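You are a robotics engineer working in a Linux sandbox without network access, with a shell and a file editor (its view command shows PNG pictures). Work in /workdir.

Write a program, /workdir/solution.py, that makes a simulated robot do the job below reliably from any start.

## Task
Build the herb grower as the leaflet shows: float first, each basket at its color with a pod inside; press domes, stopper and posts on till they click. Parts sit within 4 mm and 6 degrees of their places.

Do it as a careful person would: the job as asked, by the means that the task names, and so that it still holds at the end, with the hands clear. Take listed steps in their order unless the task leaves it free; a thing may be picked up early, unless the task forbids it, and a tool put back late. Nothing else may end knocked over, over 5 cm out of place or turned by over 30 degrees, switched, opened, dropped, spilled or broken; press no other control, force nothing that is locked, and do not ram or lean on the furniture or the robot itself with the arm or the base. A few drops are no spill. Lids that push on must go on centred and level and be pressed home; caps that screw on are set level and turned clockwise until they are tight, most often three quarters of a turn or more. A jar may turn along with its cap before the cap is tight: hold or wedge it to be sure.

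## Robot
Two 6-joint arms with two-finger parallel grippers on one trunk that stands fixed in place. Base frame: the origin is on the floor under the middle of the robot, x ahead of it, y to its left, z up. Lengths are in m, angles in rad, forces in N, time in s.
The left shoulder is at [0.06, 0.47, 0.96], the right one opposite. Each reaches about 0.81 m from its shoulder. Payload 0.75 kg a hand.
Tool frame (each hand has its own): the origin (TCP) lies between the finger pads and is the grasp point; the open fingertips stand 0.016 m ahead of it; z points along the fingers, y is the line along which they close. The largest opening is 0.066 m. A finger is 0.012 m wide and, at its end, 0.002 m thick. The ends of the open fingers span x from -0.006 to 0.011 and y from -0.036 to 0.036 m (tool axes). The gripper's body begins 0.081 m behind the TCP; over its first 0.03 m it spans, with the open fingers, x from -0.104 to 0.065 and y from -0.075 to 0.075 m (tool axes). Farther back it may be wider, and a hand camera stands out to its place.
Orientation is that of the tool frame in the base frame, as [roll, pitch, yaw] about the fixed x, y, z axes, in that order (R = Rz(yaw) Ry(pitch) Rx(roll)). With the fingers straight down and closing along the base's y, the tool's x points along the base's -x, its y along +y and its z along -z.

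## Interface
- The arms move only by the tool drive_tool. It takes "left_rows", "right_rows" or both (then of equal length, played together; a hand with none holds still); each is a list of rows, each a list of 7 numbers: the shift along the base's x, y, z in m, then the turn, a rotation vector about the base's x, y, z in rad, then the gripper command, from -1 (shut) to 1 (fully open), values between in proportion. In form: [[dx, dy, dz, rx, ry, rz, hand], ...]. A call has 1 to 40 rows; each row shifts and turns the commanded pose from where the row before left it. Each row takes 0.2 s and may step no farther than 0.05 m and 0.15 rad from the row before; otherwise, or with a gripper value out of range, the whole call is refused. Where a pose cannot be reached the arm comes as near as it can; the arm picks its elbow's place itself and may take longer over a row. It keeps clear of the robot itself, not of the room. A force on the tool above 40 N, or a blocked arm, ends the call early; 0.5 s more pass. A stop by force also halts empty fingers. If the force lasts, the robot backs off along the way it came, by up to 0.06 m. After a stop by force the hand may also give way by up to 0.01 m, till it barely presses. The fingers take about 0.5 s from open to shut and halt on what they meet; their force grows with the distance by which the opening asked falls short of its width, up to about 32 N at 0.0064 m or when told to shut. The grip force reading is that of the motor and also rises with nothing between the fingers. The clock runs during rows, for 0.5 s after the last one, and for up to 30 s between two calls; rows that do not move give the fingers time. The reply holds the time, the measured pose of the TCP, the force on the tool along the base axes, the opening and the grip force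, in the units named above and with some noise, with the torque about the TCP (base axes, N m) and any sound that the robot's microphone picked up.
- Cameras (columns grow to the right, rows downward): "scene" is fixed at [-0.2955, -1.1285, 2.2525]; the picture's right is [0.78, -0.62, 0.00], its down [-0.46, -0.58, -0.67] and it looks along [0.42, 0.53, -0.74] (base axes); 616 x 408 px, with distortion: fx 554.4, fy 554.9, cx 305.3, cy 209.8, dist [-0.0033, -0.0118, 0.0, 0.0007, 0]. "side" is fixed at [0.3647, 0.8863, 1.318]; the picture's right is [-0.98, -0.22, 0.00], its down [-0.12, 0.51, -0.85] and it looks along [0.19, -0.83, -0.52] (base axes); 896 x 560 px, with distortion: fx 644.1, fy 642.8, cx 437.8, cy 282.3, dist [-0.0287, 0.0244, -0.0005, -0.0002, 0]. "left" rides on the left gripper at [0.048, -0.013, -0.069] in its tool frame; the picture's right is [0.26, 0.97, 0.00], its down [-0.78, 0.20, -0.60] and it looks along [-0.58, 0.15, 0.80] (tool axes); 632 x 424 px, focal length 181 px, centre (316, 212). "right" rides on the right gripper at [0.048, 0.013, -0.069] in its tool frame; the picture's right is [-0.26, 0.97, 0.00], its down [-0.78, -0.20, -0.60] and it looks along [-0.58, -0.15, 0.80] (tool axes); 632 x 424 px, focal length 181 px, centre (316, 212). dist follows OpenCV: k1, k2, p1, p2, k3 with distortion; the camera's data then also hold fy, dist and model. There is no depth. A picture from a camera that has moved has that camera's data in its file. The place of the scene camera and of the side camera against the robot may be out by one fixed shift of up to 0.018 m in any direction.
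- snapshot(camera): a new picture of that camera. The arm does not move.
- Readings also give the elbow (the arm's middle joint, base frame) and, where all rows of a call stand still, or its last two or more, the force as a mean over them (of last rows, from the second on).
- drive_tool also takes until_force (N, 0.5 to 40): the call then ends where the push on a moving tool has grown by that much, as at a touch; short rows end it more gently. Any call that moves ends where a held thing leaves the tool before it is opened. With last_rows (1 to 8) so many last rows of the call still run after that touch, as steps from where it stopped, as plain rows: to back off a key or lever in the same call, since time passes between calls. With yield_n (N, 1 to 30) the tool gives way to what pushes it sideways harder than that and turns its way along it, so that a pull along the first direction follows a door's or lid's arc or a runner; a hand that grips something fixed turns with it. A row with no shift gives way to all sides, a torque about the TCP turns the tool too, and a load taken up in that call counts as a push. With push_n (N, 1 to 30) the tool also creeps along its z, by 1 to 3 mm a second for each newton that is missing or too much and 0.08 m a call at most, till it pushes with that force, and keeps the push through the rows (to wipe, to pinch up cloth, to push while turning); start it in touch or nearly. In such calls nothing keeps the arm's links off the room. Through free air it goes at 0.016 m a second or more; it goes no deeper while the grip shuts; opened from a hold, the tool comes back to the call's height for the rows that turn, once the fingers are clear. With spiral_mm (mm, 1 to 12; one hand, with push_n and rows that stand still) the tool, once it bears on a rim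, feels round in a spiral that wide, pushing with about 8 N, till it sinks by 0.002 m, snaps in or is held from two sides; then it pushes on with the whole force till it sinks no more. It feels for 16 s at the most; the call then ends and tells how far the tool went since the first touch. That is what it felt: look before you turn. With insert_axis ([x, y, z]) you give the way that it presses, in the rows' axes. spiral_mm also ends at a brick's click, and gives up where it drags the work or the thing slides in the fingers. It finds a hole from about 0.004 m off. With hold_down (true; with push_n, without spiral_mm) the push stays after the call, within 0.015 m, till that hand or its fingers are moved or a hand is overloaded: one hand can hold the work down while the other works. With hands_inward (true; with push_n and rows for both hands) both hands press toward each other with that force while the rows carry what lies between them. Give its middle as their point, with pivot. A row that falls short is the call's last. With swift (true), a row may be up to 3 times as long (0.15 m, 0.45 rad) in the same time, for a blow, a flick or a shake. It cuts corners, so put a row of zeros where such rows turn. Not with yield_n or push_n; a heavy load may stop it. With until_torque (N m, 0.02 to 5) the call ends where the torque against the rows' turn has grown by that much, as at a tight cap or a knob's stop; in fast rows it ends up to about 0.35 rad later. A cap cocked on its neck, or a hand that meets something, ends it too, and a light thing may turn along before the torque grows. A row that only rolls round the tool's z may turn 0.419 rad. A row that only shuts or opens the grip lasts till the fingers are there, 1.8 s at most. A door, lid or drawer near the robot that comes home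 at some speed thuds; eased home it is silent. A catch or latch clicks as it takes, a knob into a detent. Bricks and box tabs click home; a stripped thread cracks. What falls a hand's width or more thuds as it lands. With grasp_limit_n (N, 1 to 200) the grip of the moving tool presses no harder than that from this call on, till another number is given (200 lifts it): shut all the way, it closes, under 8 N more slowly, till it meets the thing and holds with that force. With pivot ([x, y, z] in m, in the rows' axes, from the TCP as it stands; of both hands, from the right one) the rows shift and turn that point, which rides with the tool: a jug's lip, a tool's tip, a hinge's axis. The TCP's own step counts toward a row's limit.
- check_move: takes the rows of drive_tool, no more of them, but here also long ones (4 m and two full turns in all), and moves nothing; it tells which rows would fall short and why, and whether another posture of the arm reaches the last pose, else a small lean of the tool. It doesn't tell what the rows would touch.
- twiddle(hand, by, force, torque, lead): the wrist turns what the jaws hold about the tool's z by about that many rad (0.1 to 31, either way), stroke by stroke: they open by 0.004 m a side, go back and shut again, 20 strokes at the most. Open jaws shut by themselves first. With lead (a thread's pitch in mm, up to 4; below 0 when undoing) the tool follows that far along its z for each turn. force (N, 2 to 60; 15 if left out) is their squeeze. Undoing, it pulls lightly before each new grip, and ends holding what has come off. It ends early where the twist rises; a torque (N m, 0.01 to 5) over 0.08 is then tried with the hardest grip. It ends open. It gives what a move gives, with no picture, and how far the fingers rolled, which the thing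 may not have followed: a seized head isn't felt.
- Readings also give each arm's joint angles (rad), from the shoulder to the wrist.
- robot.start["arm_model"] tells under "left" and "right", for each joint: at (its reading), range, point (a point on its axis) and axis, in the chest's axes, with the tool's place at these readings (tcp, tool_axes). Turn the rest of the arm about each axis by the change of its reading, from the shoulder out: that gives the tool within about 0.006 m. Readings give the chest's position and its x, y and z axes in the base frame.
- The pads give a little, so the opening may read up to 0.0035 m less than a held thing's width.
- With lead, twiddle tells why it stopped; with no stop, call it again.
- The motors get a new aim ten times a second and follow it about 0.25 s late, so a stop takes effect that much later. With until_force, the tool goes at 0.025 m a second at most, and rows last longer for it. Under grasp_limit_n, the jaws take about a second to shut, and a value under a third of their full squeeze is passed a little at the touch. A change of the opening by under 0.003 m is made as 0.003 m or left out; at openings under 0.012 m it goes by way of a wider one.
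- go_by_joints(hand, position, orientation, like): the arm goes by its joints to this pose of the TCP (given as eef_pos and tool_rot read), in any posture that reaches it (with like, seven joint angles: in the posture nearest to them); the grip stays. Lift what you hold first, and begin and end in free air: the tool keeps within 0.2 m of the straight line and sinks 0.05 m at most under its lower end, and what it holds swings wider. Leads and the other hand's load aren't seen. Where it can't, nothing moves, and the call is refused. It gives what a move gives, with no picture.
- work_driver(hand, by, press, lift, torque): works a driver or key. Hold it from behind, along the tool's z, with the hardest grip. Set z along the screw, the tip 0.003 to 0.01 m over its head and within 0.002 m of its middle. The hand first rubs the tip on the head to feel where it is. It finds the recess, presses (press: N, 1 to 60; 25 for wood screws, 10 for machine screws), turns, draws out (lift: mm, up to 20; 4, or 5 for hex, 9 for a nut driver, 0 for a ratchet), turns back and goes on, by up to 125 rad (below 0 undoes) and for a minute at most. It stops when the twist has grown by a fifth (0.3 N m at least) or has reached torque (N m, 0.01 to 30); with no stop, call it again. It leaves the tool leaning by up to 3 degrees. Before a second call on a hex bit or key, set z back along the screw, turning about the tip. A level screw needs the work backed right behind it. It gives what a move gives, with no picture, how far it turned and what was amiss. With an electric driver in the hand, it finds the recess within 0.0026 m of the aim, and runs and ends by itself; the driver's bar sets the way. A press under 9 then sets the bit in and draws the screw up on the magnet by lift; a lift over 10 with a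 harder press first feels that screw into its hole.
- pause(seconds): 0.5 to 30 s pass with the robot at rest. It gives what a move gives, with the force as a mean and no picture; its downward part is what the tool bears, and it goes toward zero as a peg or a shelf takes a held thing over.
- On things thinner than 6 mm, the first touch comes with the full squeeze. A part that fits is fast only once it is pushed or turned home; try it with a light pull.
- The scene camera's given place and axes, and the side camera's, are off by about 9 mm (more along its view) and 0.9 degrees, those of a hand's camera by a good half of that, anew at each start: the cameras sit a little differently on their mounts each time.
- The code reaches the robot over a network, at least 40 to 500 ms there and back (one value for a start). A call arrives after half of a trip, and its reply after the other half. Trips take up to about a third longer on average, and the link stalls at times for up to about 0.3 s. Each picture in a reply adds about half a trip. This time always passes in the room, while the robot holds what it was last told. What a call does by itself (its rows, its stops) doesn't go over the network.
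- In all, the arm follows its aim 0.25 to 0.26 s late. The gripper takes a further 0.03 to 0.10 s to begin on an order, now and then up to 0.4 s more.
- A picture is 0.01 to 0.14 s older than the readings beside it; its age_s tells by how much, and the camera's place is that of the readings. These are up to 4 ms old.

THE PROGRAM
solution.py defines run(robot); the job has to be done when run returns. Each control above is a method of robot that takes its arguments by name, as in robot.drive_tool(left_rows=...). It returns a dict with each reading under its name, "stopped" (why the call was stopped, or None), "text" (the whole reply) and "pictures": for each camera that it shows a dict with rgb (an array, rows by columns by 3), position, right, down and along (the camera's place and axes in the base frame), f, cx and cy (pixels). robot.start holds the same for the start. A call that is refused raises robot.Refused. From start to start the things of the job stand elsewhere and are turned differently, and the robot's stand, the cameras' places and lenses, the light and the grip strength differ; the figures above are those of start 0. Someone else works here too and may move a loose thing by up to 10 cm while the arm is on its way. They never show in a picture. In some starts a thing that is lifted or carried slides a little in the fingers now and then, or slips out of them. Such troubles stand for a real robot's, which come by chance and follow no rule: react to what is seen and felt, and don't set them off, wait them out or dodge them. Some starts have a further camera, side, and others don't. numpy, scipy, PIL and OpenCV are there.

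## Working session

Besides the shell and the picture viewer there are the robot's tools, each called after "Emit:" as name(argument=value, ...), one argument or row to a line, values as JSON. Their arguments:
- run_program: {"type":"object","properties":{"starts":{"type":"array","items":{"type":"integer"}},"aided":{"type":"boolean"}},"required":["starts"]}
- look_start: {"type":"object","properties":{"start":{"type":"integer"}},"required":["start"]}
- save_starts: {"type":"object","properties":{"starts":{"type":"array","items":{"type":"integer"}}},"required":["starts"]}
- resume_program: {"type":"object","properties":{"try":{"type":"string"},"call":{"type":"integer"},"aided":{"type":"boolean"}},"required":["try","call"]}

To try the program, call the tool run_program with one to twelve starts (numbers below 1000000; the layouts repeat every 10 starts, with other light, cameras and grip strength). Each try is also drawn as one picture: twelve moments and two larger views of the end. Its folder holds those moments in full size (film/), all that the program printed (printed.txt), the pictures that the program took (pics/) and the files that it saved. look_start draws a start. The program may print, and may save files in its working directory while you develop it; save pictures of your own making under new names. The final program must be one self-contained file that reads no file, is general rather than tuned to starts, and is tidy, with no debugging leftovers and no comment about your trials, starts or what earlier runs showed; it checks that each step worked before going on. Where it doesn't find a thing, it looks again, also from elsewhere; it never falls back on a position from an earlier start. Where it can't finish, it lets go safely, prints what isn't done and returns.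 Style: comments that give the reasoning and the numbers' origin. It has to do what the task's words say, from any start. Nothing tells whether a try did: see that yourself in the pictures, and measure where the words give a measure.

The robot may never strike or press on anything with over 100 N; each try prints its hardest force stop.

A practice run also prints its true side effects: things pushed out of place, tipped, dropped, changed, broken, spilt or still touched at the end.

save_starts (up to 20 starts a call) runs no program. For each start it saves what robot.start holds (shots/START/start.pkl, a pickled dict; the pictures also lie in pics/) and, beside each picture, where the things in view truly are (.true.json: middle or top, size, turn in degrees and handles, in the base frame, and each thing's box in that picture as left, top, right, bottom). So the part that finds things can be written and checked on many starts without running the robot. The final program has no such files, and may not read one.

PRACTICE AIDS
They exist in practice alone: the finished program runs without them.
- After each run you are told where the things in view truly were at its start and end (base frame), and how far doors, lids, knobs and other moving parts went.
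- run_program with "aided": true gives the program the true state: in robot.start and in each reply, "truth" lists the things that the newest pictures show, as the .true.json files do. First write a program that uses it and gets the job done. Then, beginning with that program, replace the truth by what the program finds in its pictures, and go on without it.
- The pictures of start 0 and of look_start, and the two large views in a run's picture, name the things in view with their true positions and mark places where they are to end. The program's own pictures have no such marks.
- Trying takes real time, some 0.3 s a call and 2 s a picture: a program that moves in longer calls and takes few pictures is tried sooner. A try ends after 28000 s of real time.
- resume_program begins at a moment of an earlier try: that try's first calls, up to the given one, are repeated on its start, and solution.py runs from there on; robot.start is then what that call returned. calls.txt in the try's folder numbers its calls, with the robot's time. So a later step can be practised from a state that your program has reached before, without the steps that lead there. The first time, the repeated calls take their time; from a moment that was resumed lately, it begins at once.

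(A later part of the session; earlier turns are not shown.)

```bash
cd /workdir && cat src/a_head.py src/b_arm.py src/c_shape.py src/c_parts.py
```

```text
"""Builds the herb grower: float, deck, baskets, pods, domes, stopper, posts and lamp bar.

Lengths are in metres and angles in radians; a pose is a 4 x 4 matrix in the base frame.
"""
import copy
import functools
import itertools
import re

import cv2
import numpy as np
from scipy.ndimage import map_coordinates
from scipy.sparse import coo_matrix
from scipy.sparse.csgraph import connected_components
from scipy.spatial import ConvexHull
from scipy.spatial.transform import Rotation

MM = 1e-3
DEG = np.pi / 180
UP = np.array([0.0, 0.0, 1.0])


class Trouble(Exception):
    """A step that did not work; the caller looks again and tries once more."""


# ---------------------------------------------------------------- geometry

def turn(axis, angle):
    """Rotation matrices about axis 0, 1 or 2, for an angle or an array of angles."""
    angle = np.asarray(angle, float)
    i, j = (axis + 1) % 3, (axis + 2) % 3
    R = np.zeros(angle.shape + (3, 3))
    R[..., axis, axis] = 1
    R[..., i, i] = R[..., j, j] = np.cos(angle)
    R[..., j, i] = np.sin(angle)
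    R[..., i, j] = -R[..., j, i]
    return R


def pose(position=(0, 0, 0), R=np.eye(3)):
    position, R = np.asarray(position, float), np.asarray(R, float)
    T = np.zeros(np.broadcast_shapes(position.shape[:-1], R.shape[:-2]) + (4, 4))
    T[..., :3, :3], T[..., :3, 3], T[..., 3, 3] = R, position, 1
    return T


def inverse(T):
    R = np.swapaxes(T[..., :3, :3], -1, -2)
    return pose(-(R @ T[..., :3, 3:])[..., 0], R)


def carry(T, points):
    """Points of a frame (n x 3) in the axes that its pose, or each of its poses, is given in."""
    return np.asarray(points, float) @ np.swapaxes(T[..., :3, :3], -1, -2) + T[..., None, :3, 3]


def place(T, point):
    return T[..., :3, :3] @ np.asarray(point, float) + T[..., :3, 3]


def shifted(T, shift):
    return pose(T[..., :3, 3] + shift, T[..., :3, :3])


def spin(vector):
    return Rotation.from_rotvec(vector).as_matrix()


def spin_of(R):
    return Rotation.from_matrix(R).as_rotvec()


def nudged(T, step):
    """The pose shifted by step[:3] and turned about its own origin by step[3:]."""
    return pose(T[..., :3, 3] + step[..., :3], spin(step[..., 3:]) @ T[..., :3, :3])


def gap(A, B):
    """The step that takes pose A to pose B."""
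    R = B[..., :3, :3] @ np.swapaxes(A[..., :3, :3], -1, -2)
    return np.concatenate([B[..., :3, 3] - A[..., :3, 3], spin_of(R)], -1)


def norm(v):
    return np.linalg.norm(v, axis=-1)


def unit(v):
    return v / np.maximum(norm(v), 1e-12)[..., None]


def heading_of(T):
    return np.arctan2(T[1, 0], T[0, 0])


def lean_of(T):
    """Angle between a frame's z and the vertical."""
    return np.arccos(np.clip(T[2, 2], -1, 1))


def tool_axes(heading, tilt):
    """Fingers down, closing level, with the camera looking toward the heading. A positive tilt
    swings the fingers forward, which lowers the camera and lengthens the reach."""
    return turn(2, heading) @ turn(1, np.pi - np.asarray(tilt))




# ---------------------------------------------------------------- the arms

# Link lengths as in robot.start["arm_model"]: upper arm (with its sideways kink), forearm, hand.
UPPER_ARM = np.array([0.0595, 0.0, 0.300])
FOREARM, HAND = 0.300, 0.1997
# The model's joint ranges less a margin. The elbow stays bent and the wrist kinked, because a
# straight one turns a millimetre of command into a large swing of the joints.
JOINT_RANGE = np.array([[-2.0, 2.0], [-1.7, 1.222], [0.50, 2.9], [-1.5, 1.5], [0.22, 2.12], [-2.97, 2.97]])
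# The joints are position servos with dry friction. Their stiffness is in N m/rad; the rest is from
# moving them to and fro in free air: the lead (rad) by which a command must run ahead before a joint
# follows, and how that lead and the joint's sag grow with each N m of the arm's own weight.
STIFFNESS = np.array([43.0, 200.0, 230.0, 10.4, 37.0, 10.4])
LEAD = np.array([2.6, 4.3, 7.7, 2.2, 2.8, 3.0]) * 1e-3
LEAD_PER_TORQUE = np.array([0, 1.25, 0, 0, 0, 0]) * 1e-3
SAG_PER_TORQUE = np.array([0, 2.6, 2.0, 7.0, 5.0, 0]) * 1e-3
FULL_OPENING = 0.066


class Arm:
    """One arm. All poses and joint angles that pass in and out of this class are the true ones,
    that is the readings corrected by the calibration."""

    def __init__(self, robot, name):
        self.robot, self.name = robot, name
        self.side = s = 1 if name == "left" else -1
        self.stated_shoulder = np.add(robot.start["arm_model"][name]["point"][1], robot.start["chest position"])
        self.stated_mount = pose([0.04775, -0.01266 * s, -0.06938], Rotation.from_matrix(np.transpose(
            [[0.2561 * s, 0.9666, 0], [-0.7761, 0.2056 * s, -0.5962], [-0.5763, 0.1528 * s, 0.8028]])).as_matrix())
        self.errors = np.zeros(15)              # what the calibration finds; see ARM_ERRORS
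        self.picture, self.camera_shifts = robot.start["pictures"][name], []
        self.paints = None                      # the paints as its camera sees them
        self.grip = 1.0
        # The thing in the hand; its pose in the tool frame, by the latest picture and as it was
        # taken; the move that took it.
        self.held, self.hold, self.first_hold, self.took = None, None, None, None
        self.clicks = 0                         # how many have been heard
        self.take_reading(robot.start)
        self.lose_command()

    # -- kinematics

    @property
    def shoulder(self):
        return self.stated_shoulder + self.errors[12:]

    def links(self, q):
        """Tool pose, and a point on and the direction of each joint's axis."""
        q = np.asarray(q, float)
        s = -self.side              # the left arm is the right one's mirror image
        waist = turn(2, s * q[..., 0])
        upper = waist @ turn(1, q[..., 1])
        fore = upper @ turn(1, q[..., 2])
        rolled = fore @ turn(2, s * q[..., 3])
        hand = rolled @ turn(1, q[..., 4]) @ turn(2, s * q[..., 5])
        elbow = self.shoulder + upper @ UPPER_ARM
        wrist = elbow + FOREARM * fore[..., 2]
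        shoulder = np.broadcast_to(self.shoulder, wrist.shape)
        points = np.stack([shoulder, shoulder, elbow, wrist, wrist, wrist], -2)
        axes = np.stack([s * waist[..., 2], waist[..., 1], waist[..., 1],
                         s * fore[..., 2], rolled[..., 1], s * hand[..., 2]], -2)
        return pose(wrist + HAND * hand[..., 2], hand), points, axes

    def fk(self, q):
        return self.links(q)[0]

    def ik(self, T):
        """Joint angles for tool poses, elbow up; beyond reach the elbow comes out straight."""
        s = -self.side
        wrist = T[..., :3, 3] - HAND * T[..., :3, 2] - self.shoulder
        upper, kink = norm(UPPER_ARM), np.arctan2(UPPER_ARM[0], UPPER_ARM[2])
        bend = np.arccos(np.clip(((wrist ** 2).sum(-1) - upper ** 2 - FOREARM ** 2) / (2 * upper * FOREARM), -1, 1))
        azimuth = np.arctan2(wrist[..., 1], wrist[..., 0])
        lift = (np.arctan2(norm(wrist[..., :2]), wrist[..., 2])
                - np.arctan2(FOREARM * np.sin(bend), upper + FOREARM * np.cos(bend)))
        M = np.swapaxes(turn(2, azimuth) @ turn(1, lift + bend), -1, -2) @ T[..., :3, :3]
        return np.stack([s * azimuth, lift - kink, bend + kink, s * np.arctan2(M[..., 1, 2], M[..., 0, 2]),
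                         np.arccos(np.clip(M[..., 2, 2], -1, 1)), s * np.arctan2(M[..., 2, 1], -M[..., 2, 0])], -1)

    def slack(self, q):
        """How far joint angles stay inside their ranges; below 0 they are out of reach."""
        read = q - self.errors[:6]
        return np.minimum(read - JOINT_RANGE[:, 0], JOINT_RANGE[:, 1] - read).min(-1)

    def camera_at(self, read, errors):
        """The hand camera's pose at these joint readings if the arm had these errors."""
        T = self.fk(read + errors[..., :6]) @ nudged(self.stated_mount, errors[..., 6:12])
        return shifted(T, errors[..., 12:] - self.errors[12:])

    def give(self, q, force, at=(0, 0, 0)):
        """How far the joints yield to a force on a point of the tool frame."""
        T, points, axes = self.links(q)
        return (np.cross(place(T, at)[..., None, :] - points, force[..., None, :]) * axes).sum(-1) / STIFFNESS

    def rest(self, q):
        """How far beyond its command each joint comes to rest, and by how much more or less through friction."""
        T, points, axes = self.links(q)
        elbow, wrist = points[..., 2, :], points[..., 3, :]
        torque = 0
        for joint, middle, weight in ((1, (self.shoulder + elbow) / 2, 7.8), (2, (elbow + wrist) / 2, 7.8),
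                                      (5, place(T, [0, 0, -0.11]), 8.8)):
            moment = (np.cross(middle[..., None, :] - points, -weight * UP) * axes).sum(-1)
            torque = torque + moment * (np.arange(6) <= joint)
        load = self.give(q, -self.held.shape.weight * UP) if self.held else 0
        return SAG_PER_TORQUE * torque + load, LEAD + LEAD_PER_TORQUE * np.abs(torque)

    # -- readings

    def take_reading(self, reply):
        self.reply = reply
        # The position reading is finer than the joints', the joints' turn finer than the angles'.
        joints = np.delete(reply[self.name + "_joint angles"], 2)
        self.read = self.ik(pose(reply[self.name + "_eef_pos"] + self.errors[12:], self.fk(joints)[:3, :3]))
        self.opening = reply[self.name + "_grip_width"]
        if self.held:
            self.held.pose = self.tool @ self.hold

    @property
    def q(self):
        return self.read + self.errors[:6]

    @property
    def tool(self):
        return self.fk(self.q)

    @property
    def tcp(self):
        return self.tool[:3, 3]

    def listen(self, reply):
        self.clicks += bool(re.search("heard:.*(snap|click)", reply["text"]))
        return reply

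    def look(self):
        self.picture = picture = self.listen(self.robot.snapshot(camera=self.name))["pictures"][self.name]
        axes = Rotation.from_matrix(np.transpose([picture["right"], picture["down"], picture["along"]])).as_matrix()
        stated = pose(picture["position"], axes) @ inverse(self.stated_mount)
        # The camera's stated place is the freshest reading there is, but for a fixed shift.
        self.camera_shifts.append(stated[:3, 3] - self.reply[self.name + "_eef_pos"])
        return View(self, picture, self.ik(shifted(stated, self.errors[12:] - np.median(self.camera_shifts, 0))))

    def imagine(self, T):
        """The view from another tool pose, to tell what it would show; its pixels mean nothing."""
        return View(self, self.picture, self.ik(T) - self.errors[:6])

    # -- commands

    def lose_command(self):
        """Rows count from the robot's last command, which it does not tell. At first and after a
        stop it is only known to be near the tool; the next moves show where."""
        self.command = self.read - self.rest(self.read)[0]
        self.command_variance = 20.0            # in units of one move's own scatter, squared
        self.drag = np.zeros(6)                 # which way each joint was last pulled, -1 to 1

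    def send(self, commands, grip=None, **options):
        """Plays joint commands, one a row, with a new grip from the second row on. Returns the text
        of what ended the call early, if anything."""
        poses = [self.fk(self.command)]
        for T in self.fk(commands):
            last = poses[-1]
            step = gap(last, T)
            pieces = int(max(norm(step[:3]) / 0.048, norm(step[3:]) / 0.145)) + 1
            poses += [nudged(last, step * k / pieces) for k in range(1, pieces + 1)]
        poses = np.array(poses)
        rows = np.c_[gap(poses[:-1], poses[1:]).round(7), np.full(len(poses) - 1, self.grip)]
        if grip is not None:
            rows[1:, 6] = self.grip = grip
        self.command = commands[-1]
        for part in np.array_split(rows, (len(rows) + 39) // 40):
            reply = self.listen(self.robot.drive_tool(**{self.name + "_rows": part.tolist()}, **options))
            self.take_reading(reply)
            if reply["stopped"] or "out of reach" in reply["text"]:
                self.lose_command()
                return reply["stopped"] or "out of reach"
        return None

    def paced(self, start, path, pace):
        """A path cut into rows of pace metres, easing in and out."""
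        path = np.vstack([start, path])
        steps = gap(self.fk(path[:-1]), self.fk(path[1:]))
        length = np.r_[0, np.cumsum(np.maximum(norm(steps[:, :3]), 0.33 * norm(steps[:, 3:])) + 1e-9)]
        marks = [0.0]
        while marks[-1] < length[-1]:
            done = marks[-1]
            marks.append(done + min(pace, 5 * MM + 1.2 * done, 2 * MM + 0.55 * (length[-1] - done)))
        return np.transpose([np.interp(marks[1:], length, angles) for angles in path.T])

    def follow(self, *paths, pace=0.03, free=True, push=0):
        """Runs along paths of joint angles, each joint's command leading by its friction. In free air
        the place where the arm comes to rest corrects the idea of where the command lies. push adds
        to the commands, to press."""
        rows = self.q[None]
        for path in paths:
            rows = np.vstack([rows, self.paced(rows[-1], path, pace)])
        rows = rows - self.errors[:6]
        # A joint turns round only for more than 1 mrad, which is about the noise of its reading.
        drags, turning = [], rows[0]
        for row in rows[1:]:
            moved = (np.abs(row - turning) > 1e-3) | ((row - turning) * self.drag > 0) & (np.abs(self.drag) == 1)
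            self.drag = np.where(moved, np.sign(row - turning), self.drag)
            turning = np.where(moved, row, turning)
            drags.append(self.drag)
        sag, lead = self.rest(rows[1:])
        commands = rows[1:] - sag + lead * np.array(drags) + push
        start = self.read
        stop = self.send(np.vstack([commands, commands[-1]]))
        if free and not stop:
            # Only a joint that did move tells where its command is; one that stuck only bounds it.
            miss = self.read - rows[-1]
            slid = ((self.read - start) * self.drag > 1.5e-3) | (miss * self.drag < 0)
            beyond = miss - np.clip(miss, lead[-1] * (self.drag - 1), lead[-1] * (self.drag + 1))
            gain = self.command_variance / (self.command_variance + 1)
            self.command = self.command + gain * np.where(slid, miss, beyond)
            self.command_variance = gain + 0.04
        return stop

    def line(self, target, start=None):
        """Joint angles along the straight way to a tool pose."""
        start = self.tool if start is None else start
        step = gap(start, target)
        count = int(max(norm(step[:3]) / 0.005, norm(step[3:]) / 0.03)) + 1
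        return self.ik(nudged(start, step * np.linspace(0, 1, count + 1)[1:, None]))

    def swing(self, q, start=None):
        """Joint angles along the way that turns each joint evenly."""
        start = self.q if start is None else start
        return np.linspace(start, q, int(np.abs(q - start).max() / 0.025) + 2)[1:]
< truncated lines 336-357 >
...np.clip(2 * width / FULL_OPENING - 1, -1, 1)))

    def shut(self, force):
        self.ease(-1.0, grasp_limit_n=force)


# ---------------------------------------------------------------- shapes (given in mm)

def rounded(length, width, corner, x=0, y=0):
    """Outline of a rectangle with round corners."""
    angle = (np.linspace(0, 90, 7) + 90 * np.arange(4)[:, None]) * DEG
    middles = np.array([[1, 1], [-1, 1], [-1, -1], [1, -1]]) * (np.array([length, width]) / 2 - corner) + [x, y]
    return (middles[:, None] + corner * np.stack([np.cos(angle), np.sin(angle)], -1)).reshape(-1, 2)


def circle(diameter, x=0, y=0):
    return rounded(diameter, diameter, diameter / 2, x, y)


def ring(outer, inner, foot, top):
    """Profile of a tube, from its diameters and heights."""
    return [(inner / 2, foot), (outer / 2, foot), (outer / 2, top), (inner / 2, top)]


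def along_outline(outline, count=None):
    """Evenly spaced points on a closed outline, and its direction at each."""
    closed = np.vstack([outline, outline[:1]]).astype(float)
    length = np.r_[0, np.cumsum(norm(np.diff(closed, axis=0)) + 1e-9)]
    count = count or int(length[-1] / np.clip(length[-1] / 36, 2, 8))
    marks = (np.arange(count) + 0.5) * length[-1] / count
    side = np.searchsorted(length, marks) - 1
    return np.transpose([np.interp(marks, length, c) for c in closed.T]), unit(np.diff(closed, axis=0))[side]


def lines_at(outline, height):
    """An outline as sharp edges: rows of a point (m) and the edge's direction there."""
    points, directions = along_outline(outline)
    return np.c_[points * MM, np.full(len(points), height * MM), directions, np.zeros(len(points))]


class Section:
    """Signed distances (m, below 0 inside) to a plane figure: an outline with holes."""

    def __init__(self, outlines):
        corners = np.vstack(outlines)
        self.cell = 0.25 if np.ptp(corners, axis=0).min() < 60 else 0.5
        self.low = corners.min(0) - 20
        self.size = ((corners.max(0) + 20 - self.low) / self.cell).astype(int)
        inside = np.zeros(self.size[::-1], np.uint8)
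        cv2.fillPoly(inside, [np.int32(np.round((o - self.low) / self.cell)) for o in outlines], 1)
        self.table = self.cell * (cv2.distanceTransform(1 - inside, cv2.DIST_L2, 5) + 0.5 * inside
                                  - cv2.distanceTransform(inside, cv2.DIST_L2, 5))

    def __call__(self, u, v):
        u, v = (u / MM - self.low[0]) / self.cell + 0.5, (v / MM - self.low[1]) / self.cell + 0.5
        i, j = np.clip(u, 0, self.size[0] - 1), np.clip(v, 0, self.size[1] - 1)
        beyond = np.hypot(u - i, v - j)
        return MM * (self.table[j.astype(int), i.astype(int)] + 0.7 * self.cell * beyond)


class Turned:
    """A profile of (radius, height), listed outward and up, turned about an upright axis."""

    def __init__(self, profile, x=0, y=0):
        profile = np.array(profile, float)
        self.axis = np.array([x, y, 0]) * MM
        self.section = Section([np.where(profile[:, :1] == 0, profile - [15, 0], profile)])
        sides = unit(np.roll(profile, -1, 0) - profile)
        sharp = ((sides * np.roll(sides, 1, 0)).sum(1) < 0.85) & (profile[:, 0] > 0)
        self.lines = np.vstack([lines_at(circle(2 * r, x, y), z) for r, z in profile[sharp]])
        points, directions = along_outline(profile, 60)
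        self.walls = np.c_[points * MM, directions][(directions[:, 1] > 0.2) & (points[:, 0] > 0)]
        self.box = np.array([[-1, -1, 0], [1, 1, 0]]) * profile[:, 0].max() + [x, y, 0]
        self.box[:, 2] = profile[:, 1].min(), profile[:, 1].max()

    def distance(self, p):
        return self.section(np.hypot(p[..., 0] - self.axis[0], p[..., 1] - self.axis[1]), p[..., 2])

    def limbs(self, eye):
        """Where sight lines from the eye graze the round wall."""
        r, z, outward, upward = self.walls.T
        x, y, height = eye - self.axis
        cosine = (r + outward / upward * (height - z)) / max(np.hypot(x, y), 1e-6)
        rows = []
        for side in (1, -1):
            angle = np.arctan2(y, x) + side * np.arccos(np.clip(cosine, -1, 1))
            c, s = np.cos(angle), np.sin(angle)
            points = np.c_[r * c, r * s, z] + self.axis
            rows.append(np.c_[points, unit(np.cross(np.c_[upward * c, upward * s, -outward], points - eye))])
        return np.vstack(rows)[np.tile(np.abs(cosine) < 1, 2)]


class Slab:
    """An outline with holes, raised between two heights."""

    def __init__(self, foot, top, *outlines):
        self.foot, self.top, self.section = foot * MM, top * MM, Section(outlines)
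        self.lines = np.vstack([lines_at(outline, top) for outline in outlines] + [lines_at(outlines[0], foot)])
        self.box = np.array([[*outlines[0].min(0), foot], [*outlines[0].max(0), top]])

    def distance(self, p):
        flat, high = self.section(p[..., 0], p[..., 1]), np.maximum(p[..., 2] - self.top, self.foot - p[..., 2])
        return np.hypot(np.maximum(flat, 0), np.maximum(high, 0)) + np.minimum(np.maximum(flat, high), 0)

    def limbs(self, eye):
        return np.zeros((0, 6))


# A fingertip, from its outline in pictures (mm): its middle in the tool frame, and half its width.
TIP, TIP_REACH = np.array([2.4, 0, 16]), 3.4


class Grasp:
    """The tool's pose in a thing's frame, the thing's width there, how far the fingers open beforehand,
    and how much the planner shuns it."""

    def __init__(self, T, width, opening, cost=0.0):
        self.pose, self.width, self.opening, self.cost = T, width, opening, cost


def pinch(point, heading, tilt, depth, width, play=11, cost=0.0):
    """A grasp whose fingertips go by a depth beyond a point of the thing."""
    R = tool_axes(heading * DEG, tilt * DEG)
    return Grasp(pose((point - R @ (TIP - depth * UP)) * MM, R), width * MM, (width + play) * MM, cost)


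def round_grasps(low, width, *girths, back=60):
    """Grasps at all angles to a round thing's axis. From its top end the corners of the fingertips
    come down to the height low, tilted back by no more than back; at the edge of the reach they may also stop short.
    From its side or foot they take it at one of the girths, each a height and a diameter."""
    grasps = []
    for tilt, short in [(tilt, 0) for tilt in range(-back, 61, 10)] + [(35, 0), (45, 0), (45, 6), (50, 6), (55, 6)]:
        across, along = abs(np.sin(tilt * DEG)), np.cos(tilt * DEG)
        height = low + (6 * along + TIP_REACH) * across
        grasps.append(pinch([0, 0, height], 0, tilt, 6 * across - short, width, cost=short / 8))
    return grasps + [pinch([0, 0, height], 0, side * tilt, 5, diameter, cost=0.2)
                     for height, diameter in girths for tilt in range(75, 151, 15) for side in (1, -1)]


def pushes_on(height, width=0):
    """Ways to press on a round thing at a height: the lower corner of the fingertips bears on its axis,
    or, with the fingers shut on a pin of that width, on the shoulder beside the pin."""
    return [Grasp(pose((height * UP - R @ (TIP + [np.clip(tilt / 3, -TIP_REACH, TIP_REACH), 0, 0])) * MM, R), width * MM, 3 * width * MM)
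            for tilt in range(-40, 41, 5) for R in [tool_axes(0, tilt * DEG)]]


class Shape:
    """A part's solids and the lines printed on it. Its origin is the middle of its foot. rests lists
    the ways it may be found: by how many degrees it leans, and how high its support usually is."""

    def __init__(self, *solids, marks=(), hidden=(), clear=False, weight=0.1, rests=((0, 0),), grasps=(), pushes=(), squeeze=32):
        self.solids, self.clear, self.weight = solids + tuple(hidden), clear, weight
        self.grasps, self.pushes, self.squeeze = list(grasps), list(pushes), squeeze
        self.shown, self.rests = solids, [(lean * DEG, height * MM) for lean, height in rests]
        self.round = len(solids) == 1 and isinstance(solids[0], Turned)
        self.lines = np.vstack([solid.lines for solid in solids] + list(marks))
        corners = np.vstack([solid.box for solid in self.solids]) * MM
        self.box = np.array([corners.min(0), corners.max(0)])
        self.middle, self.height = self.box.mean(0), self.box[1, 2]
        self.radius = norm(self.box[1] - self.middle)
        # Points all over it, some 8 mm apart, to tell what it would touch.
        points = np.vstack([self.lines[:, :3]] + [solid.limbs(np.array([*eye, 0]))[:, :3]
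                                                   for solid in solids for eye in ((1, 0), (0, 1))])
        self.skin = points[np.unique(np.round(points / (8 * MM)), axis=0, return_index=True)[1]]

    def distance(self, points):
        return np.min([solid.distance(points) for solid in self.solids], axis=0)

    def edges(self, eye):
        return np.vstack([self.lines] + [solid.limbs(eye) for solid in self.shown])

    def resting(self, spot, lean=0.0, yaw=0.0):
        """Its pose with its middle over a spot of a level surface, leaning toward the yaw."""
        R = turn(2, yaw) @ turn(1, lean)
        lowest = (self.lines[:, :3] @ turn(1, lean)[2]).min() if lean else 0
        return pose(spot - R @ self.middle * [1, 1, 0] - lowest * UP, R)


class Thing:
    def __init__(self, name, shape, paints=(), T=None):
        self.name, self.shape, self.paints, self.pose = name, shape, paints, T
        self.views = []         # close pictures of it where it is now
        self.clicked, self.presses = False, 0
        self.askew = False      # it may sit otherwise than believed, so it has to be set down and taken anew
        self.rested = False     # it has been set down on a level place
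        self.doubts = 0         # how often a close look found it less clearly than usual

    def seen_by(self, arm):
        """The two arms disagree by a few millimetres, so each measures for itself what it handles."""
        return len(self.views) > 1 and self.views[0].arm is arm

    def at(self, T):
        return Thing(self.name, self.shape, self.paints, T)

    @property
    def middle(self):
        return place(self.pose, self.shape.middle)

    def distance(self, points, beyond=0.02):
        """Signed distances of points from the thing; for those farther off, just a bound."""
        local = (points - self.pose[:3, 3]) @ self.pose[:3, :3]
        distance = np.maximum(self.shape.box[0] - local, local - self.shape.box[1]).max(-1)
        near = distance < beyond
        if near.any():
            distance[near] = self.shape.distance(local[near])
        return distance


# The kit and its two trays, as measured in close pictures. Weights are in N. Most feet have a
# 2 mm chamfer, so the lowest edge that shows lies that much above the support.
EAR_X, EAR_TOP, RIM, FLOOR, PLATE = 141, 50, 66, 6, 8
FLANGE, COLLAR, POST_PIN, POST_SHOULDER, PLUG = 43, 46, 18, 158, 8.5
CONE_TIP = -45.5            # where the line through a basket's foot and flange meets its axis
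STEM_HOLE, FILL_HOLE = (103, 22), (103, -22)
BASKET_HOLES = [(x, 8) for x in (-100, -48, 4, 56)]
LABELS = [(x, -34) for x, _ in BASKET_HOLES]
RACK_HOLES = [(x, -92) for x in (-114, -38, 38, 114)]
SOCKETS = [(-50, -105), (50, -105)]
TROUGH = Shape(Slab(2, RIM, rounded(260, 110, 11), rounded(249, 99, 6)),
               Turned(ring(35.5, 30, FLOOR, 40), *STEM_HOLE),
               *[Turned(ring(26.4, 10, 2, EAR_TOP), x) for x in (-EAR_X, EAR_X)],
               hidden=[Slab(0, FLOOR, rounded(256, 106, 9))],
               grasps=[pinch([x, y, RIM - 10], heading + flip, tilt, 10, 5.5, 24)
                       for x, y, heading in [(x, y, 0) for x in range(-100, 101, 25) for y in (-52.2, 52.2)]
                       + [(x, y, 90) for x in (-127.2, 127.2) for y in (-27, 27)]
                       for flip in (0, 180) for tilt in range(-40, 41, 10)])
# The deck is wider than the hand, so a finger goes into each of two neighbouring holes.
DECK = Shape(Slab(2, PLATE, rounded(260, 110, 11), circle(10.5, *STEM_HOLE), circle(23, *FILL_HOLE),
                  *[circle(34, *hole) for hole in BASKET_HOLES]),
             marks=[lines_at(rounded(45.5, 25.5, 0.1, *label), PLATE) for label in LABELS], weight=1.2, rests=[(0, 20)],
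             grasps=[pinch([x + 26, y, 4], heading, tilt, 11, 18.5, 19, ((x + 26) / 80) ** 2)
                     for x, y in BASKET_HOLES[:3] for heading in (-90, 90) for tilt in range(-40, 41, 10)])
LAMP = Shape(Slab(2, 14, rounded(310, 40, 11), circle(9.6, -EAR_X), circle(9.6, EAR_X)), weight=1.2, rests=[(0, 20)],
             grasps=[pinch([x, 0, 7], heading, tilt, 10, 40, 16, (x / 22) ** 2)
                     for x in range(-40, 41, 10) for heading in (0, 180) for tilt in range(-40, 41, 10)])
BASKET = Shape(Turned([(0, 0), (11.1, 0.7), (15.6, FLANGE), (21.4, FLANGE), (21.4, COLLAR), (17.4, COLLAR), (17.4, 58),
                       (14.2, 58), (13.3, FLANGE), (9, 3), (0, 3)]), rests=[(0, 8), (76, 2), (180, 2)],
               grasps=round_grasps(COLLAR + 2.5, 34.8, (FLANGE + 1.5, 42.8), (12, 26)), squeeze=12)
POD = Shape(Turned([(0, 0), (6.5, 0), (8.4, 2), (12.4, 46.5), (0, 47)]), marks=[lines_at(circle(6), 47.5)],
            rests=[(0, 6), (85, 4), (180, 4)], grasps=round_grasps(35, 24.5, (38, 24.5), (14, 20)), squeeze=6)
DOME = Shape(Turned([(0, 0), (20.1, 0)] + [(20.2 * np.cos(a), 13 + 20.2 * np.sin(a)) for a in np.arange(0, 90, 10) * DEG]
                    + [(0, 33.2)]), marks=[lines_at(circle(35.2), 0)], clear=True, rests=[(0, 6), (180, 4)],
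             grasps=round_grasps(3, 41), pushes=pushes_on(32), squeeze=30)
FLOAT = Shape(Turned([(0, 0), (11.5, 0), (13.5, 2), (13.5, 20.5), (3.7, 22.5), (3.7, 84), (0, 84)]), rests=[(0, 6), (90, 2)],
              grasps=round_grasps(66, 7.4, (45, 7.4), (11, 27)), squeeze=15)
STOPPER = Shape(Turned([(0, 0), (9.8, 0), (11.7, 2), (11.7, PLUG), (14.7, PLUG), (14.7, 21), (0, 22)]),
                rests=[(0, 4), (90, 2), (180, 4)], grasps=round_grasps(PLUG + 2, 29.4, (14, 29.4)), pushes=pushes_on(21.5))
# Tilted far back, the camera would look down the post and not see how it sits in the fingers.
POST = Shape(Turned([(0, 0), (4.3, 0), (4.3, POST_PIN), (7.4, POST_PIN), (7.4, POST_SHOULDER), (4.2, POST_SHOULDER),
                     (4.2, 172.5), (2.5, 174.5), (0, 174.5)]), weight=0.5, rests=[(0, 6), (90, 2)],
             grasps=round_grasps(110, 14.8, (100, 14.8), back=10), pushes=pushes_on(POST_SHOULDER + 2.5, 8.4))
LEAFLET = Shape(Slab(-2, 0, rounded(306, 422, 0.1, 153)))       # it stands at 61 degrees
SMALL_TRAY = Shape(Slab(0, 8, rounded(330, 250, 14)),
                   Slab(50, 54, rounded(310, 52, 0.1, 0, -92), *[circle(34, *hole) for hole in RACK_HOLES]),
                   *[Turned(ring(32, 21, 8, 22), x, -22) for x, _ in RACK_HOLES],
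                   hidden=[Slab(8, 50, rounded(6, 52, 0.1, x, -92)) for x in (-152, 152)])
LARGE_TRAY = Shape(Slab(0, 8, rounded(330, 250, 14)), *[Turned(ring(23, 11, 8, 25.5), *socket) for socket in SOCKETS],
                   hidden=[Slab(8, 20, rounded(8, 180, 0.1, x, 20)) for x in (-107, 107)])
```

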